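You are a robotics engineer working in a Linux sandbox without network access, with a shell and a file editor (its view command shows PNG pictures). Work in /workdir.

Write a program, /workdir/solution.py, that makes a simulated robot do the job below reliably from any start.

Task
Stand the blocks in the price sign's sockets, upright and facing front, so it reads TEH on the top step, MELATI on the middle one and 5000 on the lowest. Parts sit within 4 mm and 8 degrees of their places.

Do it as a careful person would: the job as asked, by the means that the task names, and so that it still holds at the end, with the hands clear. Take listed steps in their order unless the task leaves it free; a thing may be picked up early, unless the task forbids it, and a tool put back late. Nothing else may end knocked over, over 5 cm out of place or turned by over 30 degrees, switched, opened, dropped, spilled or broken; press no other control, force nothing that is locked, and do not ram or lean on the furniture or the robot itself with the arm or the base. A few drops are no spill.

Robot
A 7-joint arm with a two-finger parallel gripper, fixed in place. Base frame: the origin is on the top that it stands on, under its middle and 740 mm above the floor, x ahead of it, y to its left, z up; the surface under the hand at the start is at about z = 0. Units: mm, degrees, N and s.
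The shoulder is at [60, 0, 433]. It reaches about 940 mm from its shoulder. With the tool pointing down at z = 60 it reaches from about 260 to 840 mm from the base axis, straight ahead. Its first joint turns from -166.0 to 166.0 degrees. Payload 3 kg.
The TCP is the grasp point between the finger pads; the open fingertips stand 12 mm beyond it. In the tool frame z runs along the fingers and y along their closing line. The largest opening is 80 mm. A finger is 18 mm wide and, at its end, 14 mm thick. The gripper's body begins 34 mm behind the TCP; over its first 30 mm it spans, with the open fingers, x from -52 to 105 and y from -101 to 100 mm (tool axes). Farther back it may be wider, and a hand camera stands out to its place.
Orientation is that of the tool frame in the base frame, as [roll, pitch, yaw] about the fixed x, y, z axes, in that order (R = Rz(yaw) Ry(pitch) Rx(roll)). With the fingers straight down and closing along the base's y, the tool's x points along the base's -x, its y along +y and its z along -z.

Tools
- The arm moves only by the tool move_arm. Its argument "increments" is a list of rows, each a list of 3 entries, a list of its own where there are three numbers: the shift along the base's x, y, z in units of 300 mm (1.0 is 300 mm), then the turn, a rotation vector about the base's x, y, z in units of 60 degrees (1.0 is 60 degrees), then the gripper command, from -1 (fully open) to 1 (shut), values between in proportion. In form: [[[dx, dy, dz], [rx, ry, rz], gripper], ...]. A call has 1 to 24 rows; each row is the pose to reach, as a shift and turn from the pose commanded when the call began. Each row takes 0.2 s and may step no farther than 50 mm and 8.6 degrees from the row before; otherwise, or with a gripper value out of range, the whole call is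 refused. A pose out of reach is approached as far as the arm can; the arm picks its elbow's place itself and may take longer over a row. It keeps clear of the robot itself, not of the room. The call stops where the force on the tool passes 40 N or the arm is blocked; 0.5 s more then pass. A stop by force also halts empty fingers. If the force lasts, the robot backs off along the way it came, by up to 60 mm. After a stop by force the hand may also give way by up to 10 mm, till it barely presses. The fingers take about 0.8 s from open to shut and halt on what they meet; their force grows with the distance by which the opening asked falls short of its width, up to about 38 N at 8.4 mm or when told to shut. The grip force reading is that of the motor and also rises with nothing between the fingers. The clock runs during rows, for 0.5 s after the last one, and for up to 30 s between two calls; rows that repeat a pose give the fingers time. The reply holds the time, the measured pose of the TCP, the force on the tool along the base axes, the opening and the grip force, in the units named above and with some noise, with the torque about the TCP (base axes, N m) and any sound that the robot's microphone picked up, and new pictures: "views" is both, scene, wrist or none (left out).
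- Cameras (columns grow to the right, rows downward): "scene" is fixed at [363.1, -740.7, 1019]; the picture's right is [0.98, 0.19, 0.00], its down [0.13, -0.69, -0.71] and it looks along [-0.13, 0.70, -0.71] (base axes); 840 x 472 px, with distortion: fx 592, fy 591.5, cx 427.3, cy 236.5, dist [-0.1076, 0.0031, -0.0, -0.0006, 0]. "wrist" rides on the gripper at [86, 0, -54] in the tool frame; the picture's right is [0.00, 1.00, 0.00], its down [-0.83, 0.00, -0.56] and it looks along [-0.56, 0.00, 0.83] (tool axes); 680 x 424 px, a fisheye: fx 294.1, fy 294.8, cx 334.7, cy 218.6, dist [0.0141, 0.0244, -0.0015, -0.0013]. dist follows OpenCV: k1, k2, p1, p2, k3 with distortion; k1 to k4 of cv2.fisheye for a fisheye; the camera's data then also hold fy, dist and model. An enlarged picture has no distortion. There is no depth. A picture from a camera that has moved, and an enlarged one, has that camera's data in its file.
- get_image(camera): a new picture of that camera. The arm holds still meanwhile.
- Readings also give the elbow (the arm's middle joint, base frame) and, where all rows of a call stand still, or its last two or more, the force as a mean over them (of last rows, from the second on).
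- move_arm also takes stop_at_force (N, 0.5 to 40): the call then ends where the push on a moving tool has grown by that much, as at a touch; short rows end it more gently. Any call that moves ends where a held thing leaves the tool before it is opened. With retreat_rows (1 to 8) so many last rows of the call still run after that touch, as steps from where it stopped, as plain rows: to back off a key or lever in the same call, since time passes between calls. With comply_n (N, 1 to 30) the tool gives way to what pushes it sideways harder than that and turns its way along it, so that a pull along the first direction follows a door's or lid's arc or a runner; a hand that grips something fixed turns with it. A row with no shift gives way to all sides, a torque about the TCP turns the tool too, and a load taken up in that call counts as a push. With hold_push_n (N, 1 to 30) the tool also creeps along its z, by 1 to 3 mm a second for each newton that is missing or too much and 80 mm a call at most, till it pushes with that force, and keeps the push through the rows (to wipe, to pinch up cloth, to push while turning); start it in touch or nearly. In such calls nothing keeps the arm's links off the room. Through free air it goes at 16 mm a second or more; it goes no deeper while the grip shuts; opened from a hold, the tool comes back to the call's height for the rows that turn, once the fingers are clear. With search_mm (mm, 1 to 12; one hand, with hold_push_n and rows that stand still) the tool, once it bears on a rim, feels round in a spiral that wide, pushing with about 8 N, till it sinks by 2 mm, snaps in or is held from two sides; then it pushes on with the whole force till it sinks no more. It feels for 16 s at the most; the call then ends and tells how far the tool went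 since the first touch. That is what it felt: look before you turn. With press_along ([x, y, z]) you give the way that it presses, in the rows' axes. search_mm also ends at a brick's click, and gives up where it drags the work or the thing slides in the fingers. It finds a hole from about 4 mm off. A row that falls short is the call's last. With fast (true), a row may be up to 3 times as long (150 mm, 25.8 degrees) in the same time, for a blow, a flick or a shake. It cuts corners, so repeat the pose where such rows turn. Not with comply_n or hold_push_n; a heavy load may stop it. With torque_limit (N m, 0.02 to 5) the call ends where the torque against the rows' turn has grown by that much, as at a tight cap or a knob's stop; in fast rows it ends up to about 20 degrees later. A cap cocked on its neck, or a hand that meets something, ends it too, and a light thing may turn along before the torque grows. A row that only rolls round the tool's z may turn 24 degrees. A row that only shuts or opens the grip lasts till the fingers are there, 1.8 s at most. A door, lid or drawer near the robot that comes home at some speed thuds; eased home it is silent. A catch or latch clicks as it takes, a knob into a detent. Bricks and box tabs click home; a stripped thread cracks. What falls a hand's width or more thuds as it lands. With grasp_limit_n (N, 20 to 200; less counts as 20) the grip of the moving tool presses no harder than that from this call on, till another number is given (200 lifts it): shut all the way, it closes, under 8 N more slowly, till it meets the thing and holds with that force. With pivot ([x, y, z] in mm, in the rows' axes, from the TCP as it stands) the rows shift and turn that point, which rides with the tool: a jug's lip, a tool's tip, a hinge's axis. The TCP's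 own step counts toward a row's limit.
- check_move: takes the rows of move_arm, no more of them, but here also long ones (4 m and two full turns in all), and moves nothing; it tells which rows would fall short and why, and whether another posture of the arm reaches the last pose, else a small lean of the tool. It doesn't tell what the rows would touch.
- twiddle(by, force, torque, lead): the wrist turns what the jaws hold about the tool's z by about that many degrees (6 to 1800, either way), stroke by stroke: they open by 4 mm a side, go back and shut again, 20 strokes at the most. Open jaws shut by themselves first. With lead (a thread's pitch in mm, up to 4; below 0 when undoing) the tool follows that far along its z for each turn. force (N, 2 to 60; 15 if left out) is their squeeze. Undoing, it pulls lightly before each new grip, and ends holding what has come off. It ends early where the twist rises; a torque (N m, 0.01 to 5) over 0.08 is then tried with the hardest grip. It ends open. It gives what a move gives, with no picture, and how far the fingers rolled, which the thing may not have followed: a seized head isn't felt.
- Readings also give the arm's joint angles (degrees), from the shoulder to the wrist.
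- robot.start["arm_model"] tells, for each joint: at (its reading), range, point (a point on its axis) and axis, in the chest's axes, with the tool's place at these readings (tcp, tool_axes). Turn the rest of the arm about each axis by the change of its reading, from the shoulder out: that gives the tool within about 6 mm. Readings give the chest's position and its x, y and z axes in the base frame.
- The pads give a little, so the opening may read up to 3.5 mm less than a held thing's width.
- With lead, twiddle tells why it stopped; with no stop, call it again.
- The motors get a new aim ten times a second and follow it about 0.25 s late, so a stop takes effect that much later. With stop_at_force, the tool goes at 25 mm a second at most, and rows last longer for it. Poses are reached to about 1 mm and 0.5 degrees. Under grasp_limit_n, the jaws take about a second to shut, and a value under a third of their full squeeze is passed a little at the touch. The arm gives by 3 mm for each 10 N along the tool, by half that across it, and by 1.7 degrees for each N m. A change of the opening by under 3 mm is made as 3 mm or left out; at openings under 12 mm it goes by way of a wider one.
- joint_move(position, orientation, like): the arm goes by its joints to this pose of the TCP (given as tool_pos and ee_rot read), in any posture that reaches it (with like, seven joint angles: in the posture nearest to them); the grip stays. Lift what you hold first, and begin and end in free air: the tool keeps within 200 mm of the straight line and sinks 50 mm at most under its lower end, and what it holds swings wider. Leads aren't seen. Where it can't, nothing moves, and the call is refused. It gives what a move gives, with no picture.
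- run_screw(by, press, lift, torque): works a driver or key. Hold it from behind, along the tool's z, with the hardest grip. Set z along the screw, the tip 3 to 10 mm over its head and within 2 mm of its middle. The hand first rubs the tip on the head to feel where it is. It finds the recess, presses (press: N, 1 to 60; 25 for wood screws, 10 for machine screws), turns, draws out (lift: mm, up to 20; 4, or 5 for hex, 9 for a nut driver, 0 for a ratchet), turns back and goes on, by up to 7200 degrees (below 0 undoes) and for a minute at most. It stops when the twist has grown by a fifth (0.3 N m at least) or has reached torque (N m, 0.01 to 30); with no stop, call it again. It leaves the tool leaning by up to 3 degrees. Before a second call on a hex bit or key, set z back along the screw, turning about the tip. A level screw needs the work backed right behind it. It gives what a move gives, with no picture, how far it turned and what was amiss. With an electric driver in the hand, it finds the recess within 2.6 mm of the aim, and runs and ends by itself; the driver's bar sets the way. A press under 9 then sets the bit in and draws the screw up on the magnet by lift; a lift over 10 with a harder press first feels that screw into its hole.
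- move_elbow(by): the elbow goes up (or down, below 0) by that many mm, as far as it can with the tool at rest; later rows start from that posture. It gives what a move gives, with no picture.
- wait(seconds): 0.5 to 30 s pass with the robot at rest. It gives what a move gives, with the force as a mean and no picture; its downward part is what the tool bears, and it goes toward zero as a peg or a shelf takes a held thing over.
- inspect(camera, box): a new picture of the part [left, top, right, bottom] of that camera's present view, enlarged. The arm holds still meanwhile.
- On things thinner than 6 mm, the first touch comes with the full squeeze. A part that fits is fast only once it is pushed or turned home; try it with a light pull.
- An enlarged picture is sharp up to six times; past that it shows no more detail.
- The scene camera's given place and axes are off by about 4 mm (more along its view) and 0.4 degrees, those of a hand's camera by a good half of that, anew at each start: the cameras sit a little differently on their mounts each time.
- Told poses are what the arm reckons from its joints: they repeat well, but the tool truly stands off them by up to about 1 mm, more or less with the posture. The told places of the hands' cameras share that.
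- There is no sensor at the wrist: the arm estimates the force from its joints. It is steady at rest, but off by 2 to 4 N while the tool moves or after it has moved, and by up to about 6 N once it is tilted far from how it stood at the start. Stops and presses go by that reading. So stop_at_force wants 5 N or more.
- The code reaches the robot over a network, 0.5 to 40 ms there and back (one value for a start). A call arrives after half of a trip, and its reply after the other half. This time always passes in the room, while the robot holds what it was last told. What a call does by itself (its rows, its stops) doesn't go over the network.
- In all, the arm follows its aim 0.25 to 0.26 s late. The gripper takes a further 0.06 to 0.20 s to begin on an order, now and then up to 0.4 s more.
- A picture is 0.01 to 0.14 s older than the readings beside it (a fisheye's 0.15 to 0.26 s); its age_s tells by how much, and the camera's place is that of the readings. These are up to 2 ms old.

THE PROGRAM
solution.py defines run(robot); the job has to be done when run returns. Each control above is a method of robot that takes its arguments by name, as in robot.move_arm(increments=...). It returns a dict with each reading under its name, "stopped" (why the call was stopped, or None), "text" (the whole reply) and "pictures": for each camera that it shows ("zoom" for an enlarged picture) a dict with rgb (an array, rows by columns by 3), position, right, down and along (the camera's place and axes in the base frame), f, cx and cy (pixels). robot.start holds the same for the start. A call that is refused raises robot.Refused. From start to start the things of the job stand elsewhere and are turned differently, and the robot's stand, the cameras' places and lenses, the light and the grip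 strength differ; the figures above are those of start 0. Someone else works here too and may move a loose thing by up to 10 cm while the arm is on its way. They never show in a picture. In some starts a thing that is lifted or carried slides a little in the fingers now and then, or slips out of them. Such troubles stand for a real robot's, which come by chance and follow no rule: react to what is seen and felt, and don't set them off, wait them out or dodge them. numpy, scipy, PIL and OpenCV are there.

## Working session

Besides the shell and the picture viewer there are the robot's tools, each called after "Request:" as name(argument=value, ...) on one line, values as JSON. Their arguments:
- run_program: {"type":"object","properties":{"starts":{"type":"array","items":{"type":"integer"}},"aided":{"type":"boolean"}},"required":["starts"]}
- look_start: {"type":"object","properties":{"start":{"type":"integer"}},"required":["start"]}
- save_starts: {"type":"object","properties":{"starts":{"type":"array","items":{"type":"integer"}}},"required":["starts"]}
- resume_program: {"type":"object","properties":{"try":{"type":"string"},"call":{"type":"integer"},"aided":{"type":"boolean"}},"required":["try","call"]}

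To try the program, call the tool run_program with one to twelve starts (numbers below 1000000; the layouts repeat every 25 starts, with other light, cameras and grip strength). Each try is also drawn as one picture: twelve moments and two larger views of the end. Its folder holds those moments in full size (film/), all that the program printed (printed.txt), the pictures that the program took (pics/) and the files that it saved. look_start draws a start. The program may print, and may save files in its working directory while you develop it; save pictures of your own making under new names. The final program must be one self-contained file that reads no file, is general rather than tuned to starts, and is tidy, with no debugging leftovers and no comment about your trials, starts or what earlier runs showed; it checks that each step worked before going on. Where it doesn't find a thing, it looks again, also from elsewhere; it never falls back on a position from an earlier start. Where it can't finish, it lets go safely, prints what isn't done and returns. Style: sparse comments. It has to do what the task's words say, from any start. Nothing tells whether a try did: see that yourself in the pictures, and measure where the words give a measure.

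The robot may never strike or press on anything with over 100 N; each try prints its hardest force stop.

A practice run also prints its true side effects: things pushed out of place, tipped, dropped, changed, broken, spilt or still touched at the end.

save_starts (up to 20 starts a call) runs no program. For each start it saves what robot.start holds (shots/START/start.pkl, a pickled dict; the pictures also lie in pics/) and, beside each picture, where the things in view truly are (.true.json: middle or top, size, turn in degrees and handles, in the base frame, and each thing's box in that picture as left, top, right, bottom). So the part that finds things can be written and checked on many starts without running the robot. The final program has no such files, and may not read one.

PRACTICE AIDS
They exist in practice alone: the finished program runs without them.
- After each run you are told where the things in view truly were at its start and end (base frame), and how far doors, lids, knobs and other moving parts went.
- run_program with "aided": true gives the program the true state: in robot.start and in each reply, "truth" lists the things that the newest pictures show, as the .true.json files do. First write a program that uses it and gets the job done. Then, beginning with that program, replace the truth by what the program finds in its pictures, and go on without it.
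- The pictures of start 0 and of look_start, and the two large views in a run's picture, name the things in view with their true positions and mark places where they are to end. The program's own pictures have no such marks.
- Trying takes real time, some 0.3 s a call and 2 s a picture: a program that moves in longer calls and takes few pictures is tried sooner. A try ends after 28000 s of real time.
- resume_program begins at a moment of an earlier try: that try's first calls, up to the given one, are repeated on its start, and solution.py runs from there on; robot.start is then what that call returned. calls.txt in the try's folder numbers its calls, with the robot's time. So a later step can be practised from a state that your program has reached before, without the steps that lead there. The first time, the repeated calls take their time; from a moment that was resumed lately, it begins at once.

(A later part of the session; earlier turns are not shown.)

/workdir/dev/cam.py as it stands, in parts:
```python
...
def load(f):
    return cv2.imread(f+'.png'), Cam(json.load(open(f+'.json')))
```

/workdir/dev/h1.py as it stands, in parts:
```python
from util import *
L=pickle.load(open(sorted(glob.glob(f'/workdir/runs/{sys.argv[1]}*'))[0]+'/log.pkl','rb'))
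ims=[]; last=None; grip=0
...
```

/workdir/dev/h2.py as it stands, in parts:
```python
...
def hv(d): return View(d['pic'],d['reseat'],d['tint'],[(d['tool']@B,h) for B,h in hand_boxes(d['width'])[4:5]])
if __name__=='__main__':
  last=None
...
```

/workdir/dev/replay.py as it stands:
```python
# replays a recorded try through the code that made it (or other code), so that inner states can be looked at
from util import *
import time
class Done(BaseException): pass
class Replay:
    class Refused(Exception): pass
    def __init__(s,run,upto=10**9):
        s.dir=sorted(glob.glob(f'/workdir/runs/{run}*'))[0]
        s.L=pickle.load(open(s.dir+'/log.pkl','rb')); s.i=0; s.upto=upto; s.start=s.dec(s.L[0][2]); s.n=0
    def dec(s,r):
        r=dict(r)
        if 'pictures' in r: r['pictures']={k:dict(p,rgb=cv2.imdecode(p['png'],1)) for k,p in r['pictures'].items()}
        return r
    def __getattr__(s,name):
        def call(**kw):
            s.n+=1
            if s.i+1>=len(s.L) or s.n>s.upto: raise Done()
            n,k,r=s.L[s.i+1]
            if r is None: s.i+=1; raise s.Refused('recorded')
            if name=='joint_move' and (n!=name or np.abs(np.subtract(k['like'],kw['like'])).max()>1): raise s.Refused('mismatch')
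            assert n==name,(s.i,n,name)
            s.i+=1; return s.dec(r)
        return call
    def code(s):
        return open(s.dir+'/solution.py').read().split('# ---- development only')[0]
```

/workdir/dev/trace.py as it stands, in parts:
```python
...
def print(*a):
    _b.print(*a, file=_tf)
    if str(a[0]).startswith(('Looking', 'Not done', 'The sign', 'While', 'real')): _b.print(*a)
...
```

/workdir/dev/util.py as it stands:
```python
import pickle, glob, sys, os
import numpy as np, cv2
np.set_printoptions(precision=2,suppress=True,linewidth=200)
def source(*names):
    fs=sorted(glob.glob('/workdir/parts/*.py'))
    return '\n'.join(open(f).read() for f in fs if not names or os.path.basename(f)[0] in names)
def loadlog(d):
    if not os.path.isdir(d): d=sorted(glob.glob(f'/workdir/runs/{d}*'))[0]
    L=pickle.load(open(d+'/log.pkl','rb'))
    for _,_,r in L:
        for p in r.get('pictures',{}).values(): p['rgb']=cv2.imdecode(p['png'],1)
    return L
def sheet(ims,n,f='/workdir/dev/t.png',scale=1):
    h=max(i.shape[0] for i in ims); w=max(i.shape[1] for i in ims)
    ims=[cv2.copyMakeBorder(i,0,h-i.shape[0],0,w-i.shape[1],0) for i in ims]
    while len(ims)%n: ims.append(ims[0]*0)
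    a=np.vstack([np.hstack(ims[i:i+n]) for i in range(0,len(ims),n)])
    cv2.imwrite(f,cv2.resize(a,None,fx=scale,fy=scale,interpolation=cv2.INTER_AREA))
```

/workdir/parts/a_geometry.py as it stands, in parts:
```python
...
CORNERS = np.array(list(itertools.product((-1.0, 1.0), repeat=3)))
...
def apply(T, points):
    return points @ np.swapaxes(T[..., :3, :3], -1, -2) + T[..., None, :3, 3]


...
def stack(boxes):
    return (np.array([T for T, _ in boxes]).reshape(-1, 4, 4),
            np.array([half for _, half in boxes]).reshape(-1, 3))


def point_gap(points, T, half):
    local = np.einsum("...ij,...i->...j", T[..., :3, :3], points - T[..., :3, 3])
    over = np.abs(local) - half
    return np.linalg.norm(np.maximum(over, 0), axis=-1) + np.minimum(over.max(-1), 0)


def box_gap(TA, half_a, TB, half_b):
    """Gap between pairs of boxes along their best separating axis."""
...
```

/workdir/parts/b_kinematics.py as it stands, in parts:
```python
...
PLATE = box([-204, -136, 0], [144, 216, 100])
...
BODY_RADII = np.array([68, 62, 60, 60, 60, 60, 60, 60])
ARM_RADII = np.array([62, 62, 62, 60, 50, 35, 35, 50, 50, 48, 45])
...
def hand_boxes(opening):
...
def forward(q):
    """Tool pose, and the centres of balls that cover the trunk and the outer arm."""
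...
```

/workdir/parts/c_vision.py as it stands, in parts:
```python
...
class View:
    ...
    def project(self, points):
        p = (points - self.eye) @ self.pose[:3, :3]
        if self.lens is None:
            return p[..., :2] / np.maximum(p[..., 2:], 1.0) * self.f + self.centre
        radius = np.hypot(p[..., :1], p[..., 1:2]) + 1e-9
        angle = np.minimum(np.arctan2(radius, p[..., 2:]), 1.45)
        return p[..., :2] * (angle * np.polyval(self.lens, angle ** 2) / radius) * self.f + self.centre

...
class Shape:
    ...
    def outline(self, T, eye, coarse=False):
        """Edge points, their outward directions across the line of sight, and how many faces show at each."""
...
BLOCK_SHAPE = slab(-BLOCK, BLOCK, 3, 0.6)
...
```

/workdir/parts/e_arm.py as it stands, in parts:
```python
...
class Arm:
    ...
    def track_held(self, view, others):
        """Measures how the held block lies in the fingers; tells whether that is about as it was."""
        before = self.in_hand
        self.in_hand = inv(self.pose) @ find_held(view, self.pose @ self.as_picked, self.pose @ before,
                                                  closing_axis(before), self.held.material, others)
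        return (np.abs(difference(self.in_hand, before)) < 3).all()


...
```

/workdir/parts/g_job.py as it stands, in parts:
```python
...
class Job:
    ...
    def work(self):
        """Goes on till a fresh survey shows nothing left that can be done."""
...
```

```bash
cd /workdir/dev && cat > calls.py <<'EOF'
# calls.py RUN a b [a b ...]: the calls of a try
from util import *
L=pickle.load(open(sorted(glob.glob(f'/workdir/runs/{sys.argv[1]}*'))[0]+'/log.pkl','rb'))
np.set_printoptions(precision=1)
def show(i):
    n,kw,r=L[i]; k=dict(kw); inc=k.pop('increments',None)
    if r is None: print(i,n,'REFUSED',np.array(kw.get('position',0)),np.array(kw.get('like',0)).round()); return
    print(i,n[:5],'%d %s %s g%.2f'%(len(inc),np.array(inc[-1][0])*300,np.array(inc[-1][1])*60,inc[-1][2]) if inc else '',{a:b for a,b in k.items() if a not in('like','orientation','position')} or '','->',r.get('tool_pos'),'F',r.get('wrist_force'),'w',r.get('grip_width'),'q',np.array(r.get('joint angles',[])).round().astype(int),'like %s'%np.array(kw['like']).round().astype(int) if 'like' in kw else '',(r.get('stopped') or '')[:110],[l[:200] for l in r['text'].split('\n') if 'reach' in l or 'short' in l or 'sound' in l] or '')
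a=list(map(int,sys.argv[2:]))
for lo,hi in zip(a[::2],a[1::2]):
    for i in range(lo,hi+1): show(i)
    print()
EOF
cat > show.py <<'EOF'
# show.py RUN n1 n2 ... : sheet of the pictures of these calls
from util import *
L=pickle.load(open(sorted(glob.glob(f'/workdir/runs/{sys.argv[1]}*'))[0]+'/log.pkl','rb')); ims=[]
for n in map(int,sys.argv[2:]):
    i=min((i for i in range(len(L)) if (L[i][2] or {}).get('pictures')),key=lambda i:abs(i-n))
    im=cv2.imdecode(list(L[i][2]['pictures'].values())[-1]['png'],1)[...,::-1].copy(); cv2.putText(im,str(i),(5,20),0,.6,(0,0,255),2); ims.append(im)
sheet(ims,min(len(ims),2) if len(ims)<5 else 3,scale=1 if len(ims)<5 else .8)
EOF
python3 calls.py 020_start57 57 63 126 131 161 166; python3 show.py 020_start57 60 128
```

```text
57 move_ 1 [0. 0. 0.] [0. 0. 0.] g0.40 {'views': 'wrist'} -> [228.0, 359.8, 202.8] F [1.6, -0.7, -0.1] w 24.0 q [ 56   4   8 157  -2  20 -29]   
58 move_ 1 [0. 0. 0.] [0. 0. 0.] g0.20  -> [228.0, 359.8, 202.8] F [1.7, -0.7, -0.1] w 32.0 q [ 56   4   8 157  -2  20 -29]   
59 joint   -> [259.8, 7.5, 207.0] F [2.6, 0.5, -0.1] w 32.0 q [ -12    2   -5  162 -156  -21   45] like [ -17    2    0  161 -156  -21   45]  
60 move_ 1 [0. 0. 0.] [0. 0. 0.] g0.20 {'views': 'wrist'} -> [260.1, 7.8, 206.9] F [2.7, 0.5, -0.1] w 32.0 q [ -12    2   -4  162 -156  -21   45]   
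61 move_ 7 [   0.3    0.4 -151.5] [ 1.1  0.6 -0.2] g0.20 {'stop_at_force': 9.0} -> [260.1, 8.0, 143.0] F [1.5, 1.0, 2.0] w 32.0 q [ -34   16    9  163 -137   -8   15]   ["out of reach, approached as far as the arm can: row 4 (row 4: the arm would meet the robot's body; short by 23.0 mm and 0.0 degrees)"]
62 move_ 3 [ 0.   0.  63.5] [0. 0. 0.] g0.20  -> [260.0, 7.9, 206.0] F [1.4, -0.7, 0.2] w 32.0 q [  -7    2  -10  162 -155  -22   43]   
63 move_ 1 [0. 0. 0.] [0. 0. 0.] g-1.00  -> [259.9, 7.9, 205.9] F [0.7, -0.1, 0.1] w 80.0 q [  -7    2  -10  162 -155  -22   43]   

126 move_ 1 [0. 0. 0.] [0. 0. 0.] g0.20  -> [220.8, 432.2, 203.4] F [0.8, -0.6, -1.5] w 32.0 q [ 73  11  -4 145   2  24 -27]   
127 joint   -> [318.5, 382.5, 229.9] F [1.0, -0.7, 1.1] w 32.0 q [ 60   6  -2 150  36  15 -28] like [ 58   6   0 150  35  15 -27]  
128 joint   -> [258.6, 18.7, 206.5] F [1.0, -0.4, -0.2] w 32.0 q [ 18   2  10 163 151 -21 -42] like [ 13   2  14 163 151 -21 -42]  
129 move_ 1 [0. 0. 0.] [0. 0. 0.] g0.20 {'views': 'wrist'} -> [258.8, 18.8, 206.4] F [1.0, -0.4, -0.3] w 32.0 q [ 18   2  10 163 151 -21 -42]   
130 move_ 7 [   0.1    1.1 -151.1] [ 0.1  0.3 -0.1] g0.20 {'stop_at_force': 9.0} -> [258.6, 19.0, 152.9] F [0.3, -0.3, 3.0] w 32.0 q [ 38  13  -2 166 127 -10  -7]   ["out of reach, approached as far as the arm can: row 3 (row 3: the arm would meet the robot's body; short by 12.0 mm and 0.0 degrees)"]
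131 move_ 3 [ 0.   0.  53.2] [0. 0. 0.] g0.20  -> [258.6, 19.0, 206.5] F [1.9, 0.9, -1.3] w 32.0 q [ 12   2  15 162 152 -22 -42]   

161 move_ 1 [0. 0. 0.] [0. 0. 0.] g0.20  -> [73.0, 189.6, 206.6] F [2.9, -0.8, 0.5] w 32.4 q [ 71  -7  24 167  -7  59  18]   
162 joint   -> [217.0, 244.7, 231.6] F [-0.4, -2.0, 1.7] w 32.4 q [ 54 -12  15 167 -35  43 -30] like [ 54 -12  15 167 -35  43 -30]  
163 joint   -> [259.8, 7.6, 205.6] F [2.6, -0.6, 0.7] w 32.4 q [   6    3  -25  161 -152  -23 -142] like [   3    3  -21  161 -153  -22 -141]  
164 move_ 1 [0. 0. 0.] [0. 0. 0.] g0.20 {'views': 'wrist'} -> [260.2, 7.9, 205.4] F [2.7, -0.5, 0.7] w 32.4 q [   7    3  -25  161 -152  -22 -142]   
165 move_ 7 [   0.5   -0.5 -151. ] [ 0.  -0.  -0.6] g0.20 {'stop_at_force': 9.0} -> [260.6, 8.1, 138.8] F [1.0, -0.6, 0.7] w 32.4 q [ -33   16    3  166 -118   -8 -189]   ["out of reach, approached as far as the arm can: row 4 (row 4: the arm would meet the robot's body; short by 19.0 mm and 0.0 degrees)"]
166 move_ 3 [ 0.   0.  67.2] [0. 0. 0.] g0.20  -> [260.2, 7.8, 206.2] F [0.7, -1.7, -0.1] w 32.4 q [  10    3  -29  162 -152  -23 -142]   
```

View /workdir/dev/t.png

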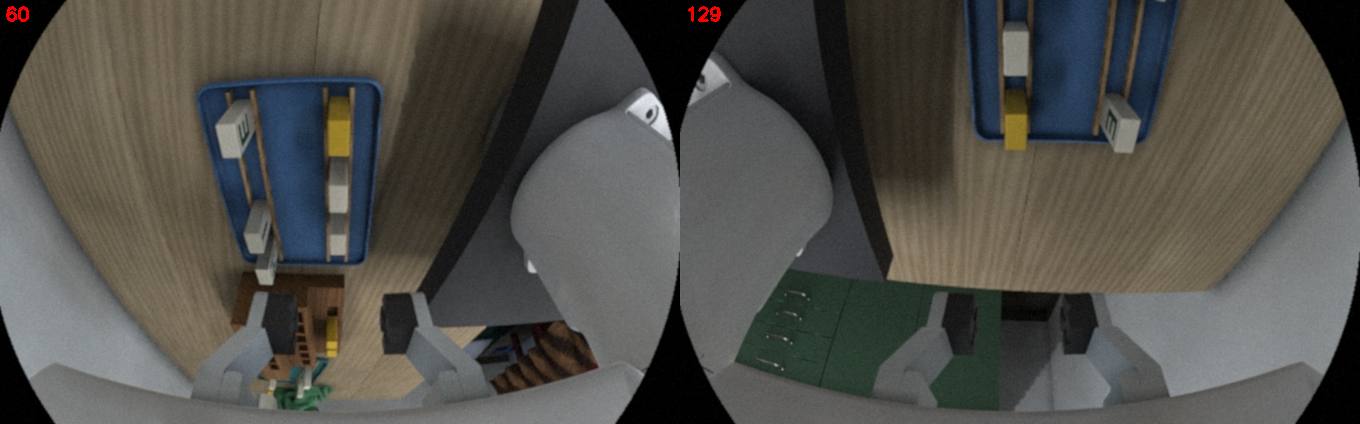

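```bash
cd /workdir/dev && python3 calls.py 020_start73 26 34 116 125 309 318 | cut -c1-330; cat > k1.py <<'EOF'
from util import *
exec(source('a','b'))
EV=[]
for d in sorted(glob.glob('/workdir/runs/*/log.pkl')):
    try: L=pickle.load(open(d,'rb'))
    except Exception as e: continue
    for i,(n,kw,r) in enumerate(L):
        if r and n in('move_arm','joint_move') and 'joint angles' in r:
            t=[l for l in r['text'].split('\n') if 'out of reach' in l]
            EV.append((d.split('/')[-2],i,np.array(r['joint angles']),r['grip_width'],t[0] if t else '',r['tool_pos']))
pickle.dump(EV,open('ev.pkl','wb'))
EOF
python3 k1.py; cat > k2.py <<'EOF'
from util import *
exec(source('a','b'))
EV=pickle.load(open('ev.pkl','rb'))
def gaps(q,w):
    T,body,arm=forward(q[None]); H=stack(hand_boxes(w))
    hand=point_gap(body[:,:,None],(T[:,None]@H[0])[:,None],H[1])[0]-BODY_RADII[:,None]
    own=(np.linalg.norm(body[:,:,None]-arm[:,None,4:],axis=-1)-BODY_RADII[:,None]-ARM_RADII[4:])[0]
    pl=box_gap((T[:,None]@H[0])[0],H[1],np.tile(PLATE[0],(len(H[1]),1,1)),np.tile(PLATE[1],(len(H[1]),1)))
    return hand,own,pl
rows=[]
for run,i,q,w,t,p in EV:
    h,o,pl=gaps(q,w)
    rows.append((h.min(),'%s %d %s q%s hand %.0f %s own %.0f %s plate %.0f | %s'%(run,i,p,q.round().astype(int),h.min(),tuple(map(int,np.unravel_index(h.argmin(),h.shape))),o.min(),tuple(map(int,np.unravel_index(o.argmin(),o.shape))),pl.min(),t[58:130]),t))
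for g,s,t in rows:
    if t: print(s)
print('--- closest reached')
seen=set()
for g,s,t in sorted(r for r in rows if not r[2]):
    k=tuple(np.round(np.array(eval(s.split(' ',2)[2].split(' q')[0]))/15))
    if k not in seen and len(seen)<14: print(s)
    seen.add(k)
EOF
python3 k2.py
```

```text
26 move_ 1 [0. 0. 0.] [0. 0. 0.] g-0.15 {'views': 'wrist'} -> [355.3, 296.5, 206.0] F [0.6, -0.9, 0.1] w 46.1 q [  34    8   10  148    9   33 -149]   
27 move_ 7 [  -1.9   -1.2 -151. ] [-0.   0.  -0.4] g-0.15 {'stop_at_force': 9.0} -> [353.6, 295.4, 55.1] F [-1.5, -1.1, 0.4] w 46.1 q [  35   34    8  141    6   12 -149]   
28 move_ 1 [0. 0. 0.] [0. 0. 0.] g1.00  -> [353.6, 295.3, 55.0] F [-1.8, -0.7, 1.6] w 29.5 q [  35   34    8  141    6   12 -149]   
29 move_ 7 [  0.  -0. 151.] [0. 0. 0.] g1.00  -> [352.8, 294.7, 206.3] F [-1.5, -1.6, -2.3] w 29.5 q [  33    7   11  148    9   33 -150]   
30 joint   -> [444.3, 217.0, 230.8] F [0.0, 1.1, -0.9] w 29.5 q [  41    4  -11  151  -28   22 -126] like [  45    4  -15  151  -28   22 -126]  
31 joint_move REFUSED [390.7  79.1 231. ] [  75.   15.  -73.  147. -136.  -24.  -39.]
32 joint   -> [472.6, 189.9, 230.0] F [0.0, -0.2, -0.5] w 29.5 q [ 54   8 -38 149 -81   0 -84] like [ 58   9 -42 149 -82  -1 -82]  
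33 joint_move REFUSED [390.7  79.1 231. ] [  75.   15.  -73.  147. -136.  -24.  -39.]
34 joint   -> [440.6, 151.2, 223.8] F [-0.3, -1.3, -0.1] w 29.5 q [  64   11  -56  148 -108  -11  -62] like [  65   12  -56  148 -109  -12  -61]  

116 move_ 1 [0. 0. 0.] [0. 0. 0.] g1.00  -> [524.5, -139.8, 35.1] F [-0.3, -1.2, 0.5] w 29.9 q [-16  42  -1 126  -6  22 -11]   
117 move_ 7 [  0.  -0. 155.] [0. 0. 0.] g1.00  -> [524.3, -139.7, 189.7] F [-1.0, -0.7, 0.6] w 29.9 q [-16  18   0 133  -4  38 -13]   
118 joint   -> [543.6, -96.4, 214.9] F [0.5, -0.6, 0.6] w 29.9 q [-25  13  12 140  33  26 -45] like [-26  13  13 140  33  26 -45]  
119 joint_move REFUSED [ 394.2 -102.   215.1] [ -81.   21.   75.  148.  125.  -23. -135.]
120 joint   -> [520.6, -123.3, 206.0] F [-1.5, -2.2, -1.0] w 29.9 q [-53  17  44 144  77   2 -88] like [-53  17  44 144  79   1 -90]  
121 joint_move REFUSED [ 394.2 -102.   215.1] [ -81.   21.   75.  148.  125.  -23. -135.]
122 joint   -> [465.4, -126.8, 204.2] F [0.2, -1.0, 0.5] w 29.9 q [ -66   19   59  146  101  -11 -112] like [ -67   19   59  146  101  -11 -112]  
123 joint   -> [393.8, -101.7, 214.9] F [1.1, -3.4, -0.1] w 29.9 q [ -82   23   77  149  121  -24 -131] like [ -81   21   75  148  125  -23 -135]  
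124 joint   -> [247.8, -39.8, 189.8] F [-0.6, -2.3, -1.3] w 29.9 q [ -62   17   62  158  146  -28 -148] like [ -60   16   59  158  148  -27 -150]  
125 move_ 1 [0. 0. 0.] [0. 0. 0.] g1.00 {'views': 'wrist'} -> [248.0, -39.9, 189.8] F [-0.5, -2.5, -1.2] w 29.9 q [ -62   17   62  158  146  -28 -148]   

309 move_ 1 [0. 0. 0.] [0. 0. 0.] g-0.15 {'views': 'wrist'} -> [516.3, -135.4, 197.2] F [-1.4, -2.8, 0.0] w 46.1 q [-21  24   0 121  13  63  15]   
310 move_ 7 [  -0.8   -1.  -155. ] [ 0.   0.  -0.1] g-0.15 {'stop_at_force': 9.0} -> [515.1, -136.1, 42.2] F [-1.5, -1.9, 0.3] w 46.1 q [-21  45   1 114  16  49  12]   
311 move_ 1 [0. 0. 0.] [0. 0. 0.] g1.00  -> [515.0, -136.3, 42.2] F [-1.5, -2.4, 0.2] w 30.2 q [-21  45   1 114  16  49  12]   
312 move_ 7 [ -0.  -0. 155.] [0. 0. 0.] g1.00  -> [515.2, -135.7, 197.3] F [-3.3, -2.6, -1.9] w 30.2 q [-20  24  -1 121  14  63  15]   
313 joint   -> [466.2, -94.2, 200.1] F [-2.7, -2.3, -0.5] w 30.2 q [ 22  44 -42 108  24  99  -6] like [ 32  52 -52 102  28 111 -12] the arm was blocked (hand on something outside); the commanded pose is now the measured one 
314 joint   -> [245.2, -320.3, 429.6] F [-1.9, -1.3, -1.1] w 30.2 q [-59 -22  -1 139   0  78   0] like [-60 -22   0 139   0  77   0]  
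315 move_ 1 [0. 0. 0.] [0. 0. 0.] g1.00 {'views': 'wrist'} -> [245.4, -320.4, 429.5] F [-1.9, -1.1, -1.3] w 30.2 q [-59 -22  -1 139   0  78   0]   
316 joint   -> [429.8, 0.5, 429.7] F [-0.5, -2.2, -0.7] w 29.9 q [  0 -22   0 139   0  78   0] like [  0 -22   0 139   0  77   0]  
317 move_ 1 [0. 0. 0.] [0. 0. 0.] g1.00 {'views': 'wrist'} -> [430.0, -0.0, 429.8] F [-0.5, -2.3, -0.8] w 29.9 q [  0 -22   0 139   0  78   0]   
318 joint   -> [244.5, 320.6, 429.8] F [1.1, -2.5, -1.7] w 29.9 q [ 58 -22   2 139   0  77   0] like [ 60 -22   0 139   0  77   0]  

017_start23 6 [249.4, -40.0, 161.7] q[  17   10  -43  165 -141  -11   27] hand 25 (1, 5) own 56 (4, 2) plate 74 |  1: the arm would meet the robot's body; short by 21.0 mm and 0.0 degree
017_start23 16 [249.3, -39.9, 161.7] q[   4    9  -26  162 -156  -10 -134] hand 25 (1, 5) own 80 (4, 5) plate 74 |  1: the arm would meet the robot's body; short by 21.0 mm and 0.0 degree
017_start23 26 [249.2, -46.1, 140.8] q[ -36   16   -8  166 -122  -11  -11] hand 27 (2, 9) own 63 (3, 3) plate 70 |  2: the arm would meet the robot's body; short by 24.0 mm and 0.0 degree
020_start57 61 [260.1, 8.0, 143.0] q[ -34   16    9  163 -137   -8   15] hand 34 (1, 5) own 85 (5, 5) plate 72 |  4: the arm would meet the robot's body; short by 23.0 mm and 0.0 degree
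020_start57 130 [258.6, 19.0, 152.9] q[ 38  13  -2 166 127 -10  -7] hand 31 (3, 9) own 86 (4, 5) plate 72 |  3: the arm would meet the robot's body; short by 12.0 mm and 0.0 degree
020_start57 165 [260.6, 8.1, 138.8] q[ -33   16    3  166 -118   -8 -189] hand 35 (1, 5) own 62 (3, 3) plate 68 |  4: the arm would meet the robot's body; short by 19.0 mm and 0.0 degree
020_start57 200 [260.8, 7.5, 136.0] q[ -33   17    5  165 -124   -8   -1] hand 35 (1, 5) own 77 (6, 0) plate 66 |  4: the arm would meet the robot's body; short by 16.0 mm and 0.0 degree
020_start57 235 [260.2, 7.9, 135.5] q[ -38   17    8  167 -116   -6 -192] hand 34 (1, 5) own 57 (2, 3) plate 65 |  4: the arm would meet the robot's body; short by 16.0 mm and 0.0 degree
020_start57 270 [260.9, 19.3, 145.8] q[ 44  15 -10 163 136  -9 -20] hand 35 (3, 9) own 84 (4, 5) plate 73 |  3: the arm would meet the robot's body; short by 4.0 mm and 0.0 degrees
020_start57 306 [260.0, 20.3, 151.4] q[  36   19    9  166  113  -20 -164] hand 36 (1, 5) own 103 (2, 6) plate 74 |  3: the arm would meet the robot's body; short by 9.0 mm and 0.0 degrees
020_start57 341 [260.6, 7.9, 138.1] q[ -34   16    5  165 -123   -7   -3] hand 35 (1, 5) own 73 (3, 3) plate 68 |  4: the arm would meet the robot's body; short by 18.0 mm and 0.0 degree
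020_start73 126 [248.2, -40.1, 105.5] q[ -24   27   29  160  118  -14 -114] hand 39 (1, 8) own 117 (2, 6) plate 68 |  4: the arm would meet the robot's body; short by 9.0 mm and 0.0 degrees
020_start73 170 [248.6, -39.9, 105.3] q[ -24   27   29  160  119  -14 -114] hand 39 (1, 8) own 117 (2, 6) plate 69 |  4: the arm would meet the robot's body; short by 9.0 mm and 0.0 degrees
020_start73 213 [249.2, -40.0, 102.8] q[ -22   27   27  160  118  -13 -113] hand 39 (0, 8) own 118 (2, 6) plate 66 |  4: the arm would meet the robot's body; short by 6.0 mm and 0.0 degrees
020_start73 256 [248.7, -40.2, 102.3] q[ -21   27   25  159  122  -12 -117] hand 38 (0, 8) own 118 (2, 6) plate 66 |  4: the arm would meet the robot's body; short by 6.0 mm and 0.0 degrees
--- closest reached
020_start73 253 [223.4, 159.3, 229.3] q[107   5 -33 159 144 -29 -73] hand 19 (3, 9) own 85 (4, 6) plate 109 | 
011_start0 46 [225.3, 84.5, 199.7] q[  27   -8   20  171  154   -9 -113] hand 20 (1, 8) own 47 (5, 5) plate 86 | 
020_start57 268 [260.0, 19.5, 206.3] q[ 25   2   1 162 153 -22 -45] hand 25 (3, 9) own 94 (3, 6) plate 93 | 
017_start23 19 [249.0, -40.5, 165.6] q[  10    9  -30  162 -158  -12 -130] hand 25 (1, 5) own 75 (4, 5) plate 78 | 
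017_start23 35 [248.7, -78.4, 69.7] q[ -47   30    8  157 -145    7   16] hand 27 (1, 9) own 98 (2, 5) plate 4 | 
017_start23 27 [249.3, -46.1, 140.9] q[ -36   16   -8  166 -122  -11  -11] hand 27 (2, 9) own 63 (3, 3) plate 70 | 
017_start23 38 [248.1, -77.6, 165.4] q[  13   11  -50  163 -140  -13   15] hand 28 (2, 9) own 57 (4, 2) plate 78 | 
020_start73 390 [248.1, -72.0, 94.4] q[ -57   29   10  156 -141   -3 -176] hand 30 (1, 9) own 110 (1, 6) plate 24 | 
011_start0 62 [247.4, 67.2, 153.9] q[ -34   19   26  159 -154  -13 -133] hand 34 (1, 5) own 78 (5, 5) plate 87 | 
011_start0 36 [252.9, -90.4, 157.1] q[-88  15  67 164 136  -7 -23] hand 35 (2, 9) own 52 (5, 5) plate 83 | 
020_start73 388 [248.0, -84.0, 94.4] q[ -56   29    8  155 -141   -5 -177] hand 35 (1, 9) own 116 (1, 6) plate 24 | 
020_start57 59 [259.8, 7.5, 207.0] q[ -12    2   -5  162 -156  -21   45] hand 35 (2, 5) own 102 (5, 5) plate 125 | 
011_start0 61 [254.6, 56.2, 154.2] q[ -34   18   23  159 -153  -13 -130] hand 36 (1, 5) own 83 (5, 5) plate 81 | 
020_start73 385 [248.1, -84.0, 81.9] q[ -58   32    9  154 -141   -3 -178] hand 36 (1, 9) own 114 (1, 6) plate 11 | 
```

```bash
cd /workdir/dev && grep -o "wall [0-9]* y[-0-9]*" ../runs/020_start73/trace.txt | tr '\n' ' '; grep -n "313\|30[0-9]\] " ../runs/020_start73/trace.txt | cut -c1-200; cat > k3.py <<'EOF'
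from util import *
exec(source('a','b'))
q=np.array([22,44,-42,108,24,99,-6.]); T,body,arm=forward(q[None]); print(T[0].round(2)); print(np.c_[arm[0],arm[0,:,0]+ARM_RADII].round())
H=stack(hand_boxes(30)); print(apply(T[0]@H[0],CORNERS*H[1][:,None]).max(1).round())
q=np.array([32,52,-52,102,28,111,-12.]); T,body,arm=forward(q[None]); print(T[0].round(2)); print(np.c_[arm[0],arm[0,:,0]+ARM_RADII].round())
EV=pickle.load(open('ev.pkl','rb'))
from scipy.optimize import minimize
def parts(e):
    T=forward(e[2][None])[0][0]; H=stack(hand_boxes(e[3])); return T@H[0],H[1]
S=[parts(e) for e in EV if e[4]]; R=[parts(e) for e in EV if not e[4] and np.hypot(e[5][0]-60,e[5][1])<260 and e[5][2]<260]
SA=np.array([s[0] for s in S]);SH=np.array([s[1] for s in S]);RA=np.array([s[0] for s in R]);RH=np.array([s[1] for s in R])
def g(c,A,H): return point_gap(c,A,H).min(1)
best=[]
for cx in range(20,121,10):
  for cz in range(120,260,10):
    c=np.array([cx,0,cz]); s=g(c,SA,SH); r=g(c,RA,RH); best.append((s.max()-r.min(),s.std(),cx,cz,s.max(),s.min(),r.min()))
for b in sorted(best)[:6]: print(np.array(b))
EOF
python3 k3.py; python3 show.py 020_start73 315 317 309 125
```

```text
wall 680 y90 wall 680 y90 wall 680 y90 wall 680 y90 wall 680 y90 wall 680 y90 wall 680 y90 wall 680 y90 wall 680 y90 190:[300]   held True vs picked [ 0. -0.  0. -0.  0. -0.] ev [0.96, 0.57, 0.74]
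191:   [302] move_arm t=495.7 STOPPED: stopped in row 4: the force on the tool changed by as much a []
192:[302] let_go block off [ 0.1  0.2  0.1 -0.  -0.1 -0.1] force [-0.6, -2.3, 0.0] press False
193:[305]   refit 5 True [ 0.8  0.1 -0.   0.  -0.   0.1] ev [0.81, 0.97, 0.91]
194:[306] pick t=501 5 [ 521. -140.   27.] cost 159 x [ 0.  -6.5 15. ] tilt 30 play 16 q [-20.  24.  -1. 121.  14.  63.  15.] rest None
195:[309]   refit 5 True [-0.8 -1.  -0.   0.   0.  -0.1] ev [0.95, 0.95, 0.94]
196:   [313] joint_move t=517.8 STOPPED: the arm was blocked (hand on something outside); the command []
198:[313] survey t=518
[[ -0.44   0.45  -0.77 465.46]
 [  0.35   0.88   0.32 -99.52]
 [  0.83  -0.13  -0.55 202.38]
 [  0.     0.     0.     1.  ]]
[[ 334.   95.  592.  396.]
 [ 316.   -0.  643.  378.]
 [ 438.   17.  601.  500.]
 [ 478.  -21.  544.  538.]
 [ 531.  -12.  492.  581.]
 [ 574.   -7.  449.  609.]
 [ 605.  -22.  411.  640.]
 [ 628.  -64.  371.  678.]
 [ 591. -127.  387.  641.]
 [ 653. -177.  335.  701.]
 [ 595. -153.  294.  640.]]
[[ 492.  -67.  215.]
 [ 516.  -62.  228.]
 [ 472. -106.  220.]
 [ 489. -115.  235.]
 [ 568.  -13.  267.]
 [ 613.  -17.  303.]
 [ 560. -108.  226.]
 [ 533.  -84.  333.]
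 [ 494.  -70.  330.]
 [ 653.  -24.  343.]]
[[ -0.39   0.38  -0.84 476.39]
 [  0.29   0.91   0.28 -73.72]
 [  0.87  -0.13  -0.47 227.67]
 [  0.     0.     0.     1.  ]]
[[ 337.  136.  553.  399.]
 [ 327.   51.  622.  389.]
 [ 448.   73.  578.  510.]
 [ 495.   30.  530.  555.]
 [ 550.   35.  480.  600.]
 [ 595.   37.  439.  630.]
 [ 629.   18.  405.  664.]
 [ 657.  -27.  374.  707.]
 [ 623.  -90.  398.  673.]
 [ 679. -141.  341.  727.]
 [ 616. -120.  306.  661.]]
[  8.76   2.73 110.   190.    50.85  41.98  42.09]
[  8.89   2.09 120.   180.    42.96  36.04  34.07]
[  8.99   3.2  120.   160.    49.5   40.49  40.51]
[  9.02   2.09 110.   180.    51.25  44.43  42.23]
[  9.18   3.09 110.   150.    62.13  53.32  52.95]
[  9.33   2.66 100.   150.    69.55  62.42  60.22]
```

View /workdir/runs/020_start73/film.png

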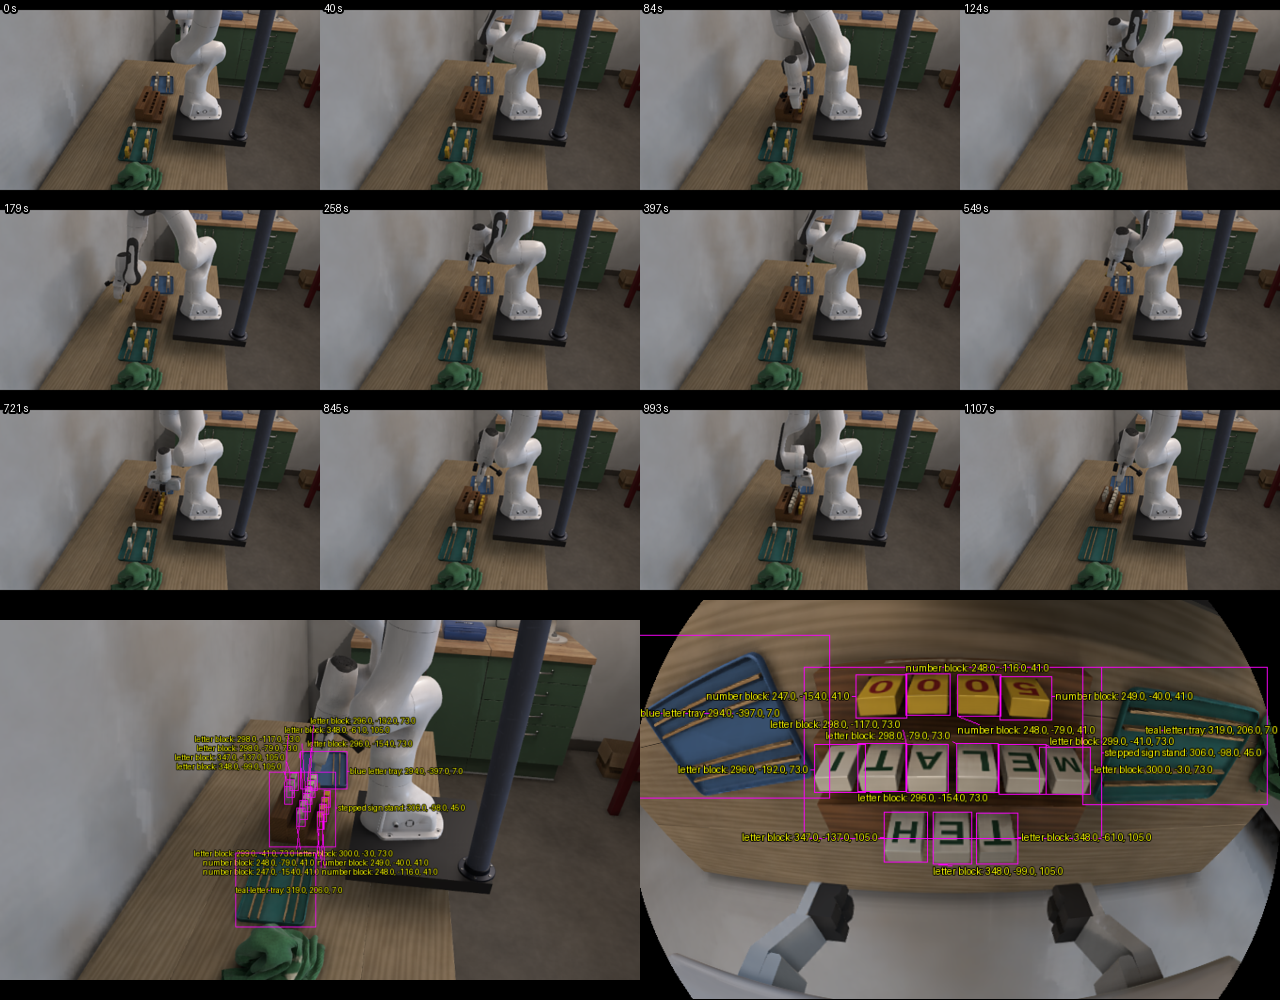

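```bash
cd /workdir/dev && sed -n 20,75p ../runs/020_start73/trace.txt | grep -v "^      \|REFUSED\|look_at" | cut -c1-160; python3 show.py 020_start73 37 83 91 97 103 105
```

```text
[23] pick t=50 5 [355. 297.  31.] cost 146 x [ 0.  0. 24.] tilt 10 play 16 q [  36.    7.    8.  147.    9.   33. -150.] rest None
[26]   refit 5 True [-1.9 -1.2  0.  -0.   0.  -0.4] ev [0.97, 0.93, 0.92]
[37]   held True vs picked [ 0.  0.  0. -0.  0.  0.] ev [0.95, 0.93, 0.81]
[37]   stand [-0.6  0.1  0. ] ev [0.79, 0.55, 0.63]
[39]   held True vs picked [ 0. -0.  0. -0. -0. -0.] ev [0.97, 0.93, 0.86]
[39]   stand [0. 0. 0.] ev [0.29, 0.51, 0.39]
Looking again: the stand is no longer where it was.
[39] survey t=84
[76]   survey -> stand [305.8 -97.5   0. ] y-90.8 up[-0.0, -0.0, 1.0] tight [0] reseat [2.08, -0.63, -0.11, -0.01, 0.08, 0.09] trays ['[319.6 206.8  -0. ] y-88.
[83]   held False vs picked [-1.2 -0.1  1.1  0.  -4.2 -0. ] ev [0.93, 0.94, 0.84]
[83]   stand [-0.2 -0.1  0. ] ev [0.8, 0.54, 0.63]
[91]   held False vs picked [  0.2   0.    5.    0.  -17.2  -0. ] ev [0.96, 0.93, 0.91]
[97]   held False vs picked [-1.7  0.1  1.1  0.  -4.1 -0. ] ev [1.0, 1.0, 1.0]
[97]   stand [-0.1 -0.3 -0.1] ev [0.89, 0.73, 0.82]
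[103]   held False vs picked [  0.5   0.2   5.3   0.  -17.4  -0. ] ev [0.96, 0.93, 0.91]
[105]   held True vs picked [ -0.3   0.1   5.1   0.  -17.4  -0. ] ev [1.0, 0.92, 0.87]
   [107] move_arm t=180.8 STOPPED: stopped in row 5: the force on the tool changed by as much a []
[107] let_go block off [-0.4 -0.2 -2.4 -0.1  0.1 -0.2] force [-1.2, -0.8, 1.2] press False
[110]   refit 5 True [ 3.7 -0.  -0.   0.   0.   0.2] ev [0.97, 0.91, 0.9]
[111] pick t=186 5 [ 524. -140.   27.] cost 121 x [0. 0. 8.] tilt 10 play 16 q [-18.  18.   2. 133.  -5.  38. -12.] rest None
[114]   refit 5 True [ 1.2  0.3  0.  -0.  -0.   0. ] ev [1.0, 0.99, 0.98]
[125]   held True vs picked [ 0.  0.  0. -0. -0. -0.] ev [1.0, 0.98, 0.97]
```

View /workdir/dev/t.png

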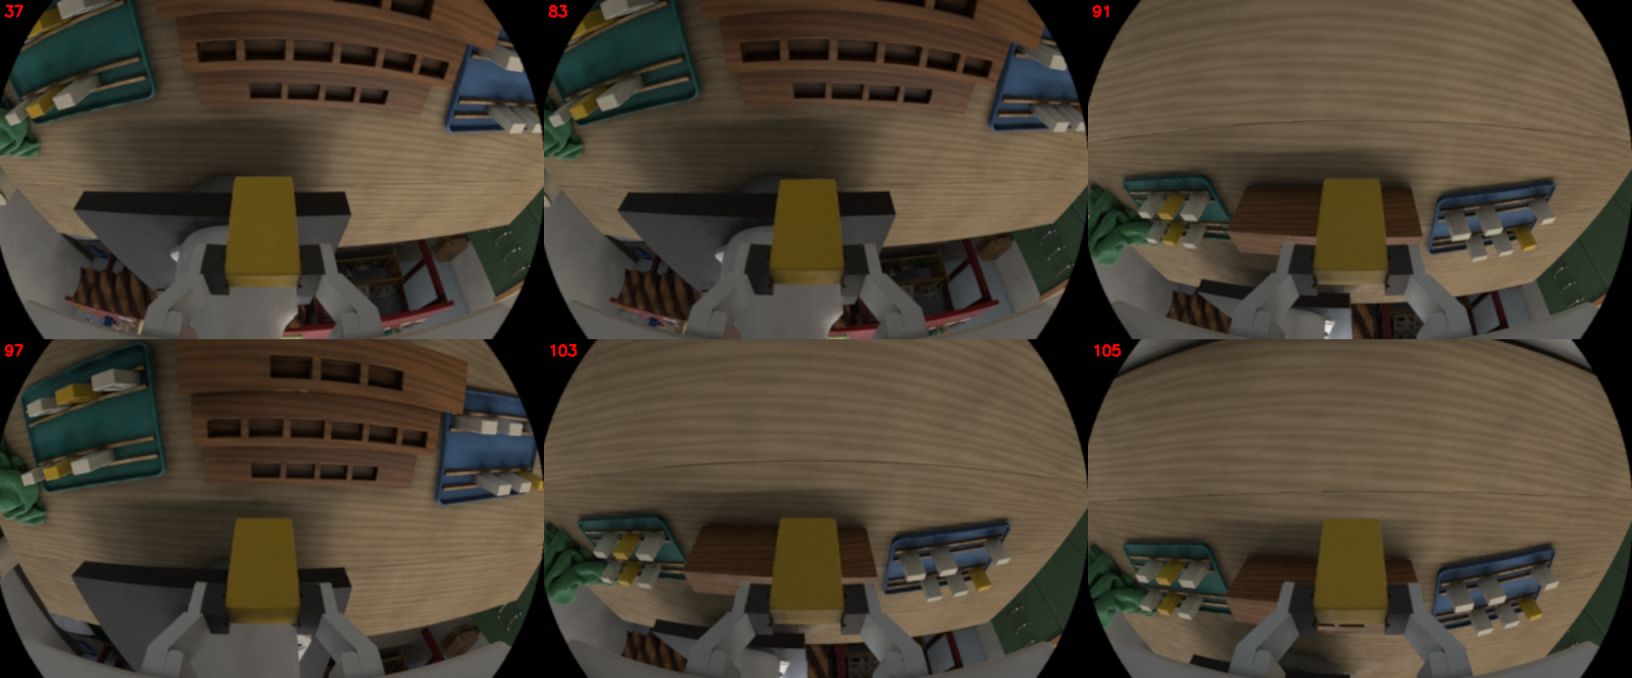

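```bash
cd /workdir/dev && cat > harvest.py <<'EOF'
# harvest.py RUN: replays a try and saves the inputs of the in-hand tracker and of the stand check
from replay import *
for run in sys.argv[1:]:
    R=Replay(run); G={'print':lambda *a:None}; exec(R.code(),G); out=[]
    job=G['Job'](R); f=G['find_held']; cs=G['Scene'].check_stand
    def base():
        a=job.arm; p=dict(a.state['pictures']['wrist']); p.pop('rgb')
        return dict(run=run,n=R.i,pic=p,reseat=a.reseat,tint=a.tint,tool=a.pose,width=a.state['grip_width'],truth=a.state.get('truth'))
    def fh(view,picked,last,axis,material,others):
        T=f(view,picked,last,axis,material,others); out.append(dict(base(),kind='held',picked=picked,last=last,axis=axis,material=material,others=others,result=T)); return T
    def check(s,view,others,adopt):
        out.append(dict(base(),kind='stand',stand=s.stand,others=others+[(b.pose,G['BLOCK']) for b in s.blocks],adopt=adopt)); return cs(s,view,others,adopt)
    G['find_held']=fh; G['Scene'].check_stand=check
    try: job.work()
    except (Done,AssertionError) as e: print('ended',repr(e))
    print(run,R.i,len(R.L),len(out)); pickle.dump(out,open(f'hv_{run}.pkl','wb'))
EOF
(OMP_NUM_THREADS=1 python3 harvest.py 020_start73 020_start57 > o1.txt 2>&1 & OMP_NUM_THREADS=1 python3 harvest.py 020_start59 020_start71 019 > o2.txt 2>&1; wait); cat o1.txt o2.txt
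```

```text
020_start73 635 636 72
ended Done()
020_start57 342 343 15
020_start59 416 417 70
020_start71 339 340 61
019 357 358 53
```

```bash
cd /workdir/dev && cat > h4.py <<'EOF'
from h2 import *
exec(source('e'))
def loadh(kind):
    D=[d for f in sorted(glob.glob('hv_*.pkl')) for d in pickle.load(open(f,'rb')) if d['kind']==kind]
    for d in D: d['pic']['rgb']=cv2.imdecode(d['pic']['png'],1); d['id']=(d['run'][-2:],d['n'])
    return D
def crop(v,poses,label,k=3,x=(295,375),y=(190,410)):
    im=cv2.resize(np.clip(v.rgb[...,::-1]*1.4,0,255).astype(np.uint8),None,fx=k,fy=k,interpolation=cv2.INTER_CUBIC)
    for P_,c in zip(poses,((0,255,0),(0,0,255),(255,0,0))):
        p,a,f=BLOCK_SHAPE.outline(P_,v.eye)
        for u in v.project(p[f>0]): cv2.circle(im,tuple(np.rint((u+.5)*k-.5).astype(int).tolist()),1,c,-1)
    im=im[y[0]*k:y[1]*k,x[0]*k:x[1]*k].copy(); cv2.putText(im,label,(5,20),0,.6,(0,0,255),2); return im
if __name__=='__main__':
    D={d['id']:d for d in loadh('held')}
    keys=[('57',100),('57',103),('59',37),('59',41),('59',111),('59',226),('59',230),('71',31),('71',34),('71',38),('71',215),('73',37),('73',83),('73',91)]
    sheet([crop(hv(D[k]),[D[k]['picked'],D[k]['result']],str(k),x=(285,375)) for k in keys],7)
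EOF
python3 h4.py
```

```text
(no output)
```

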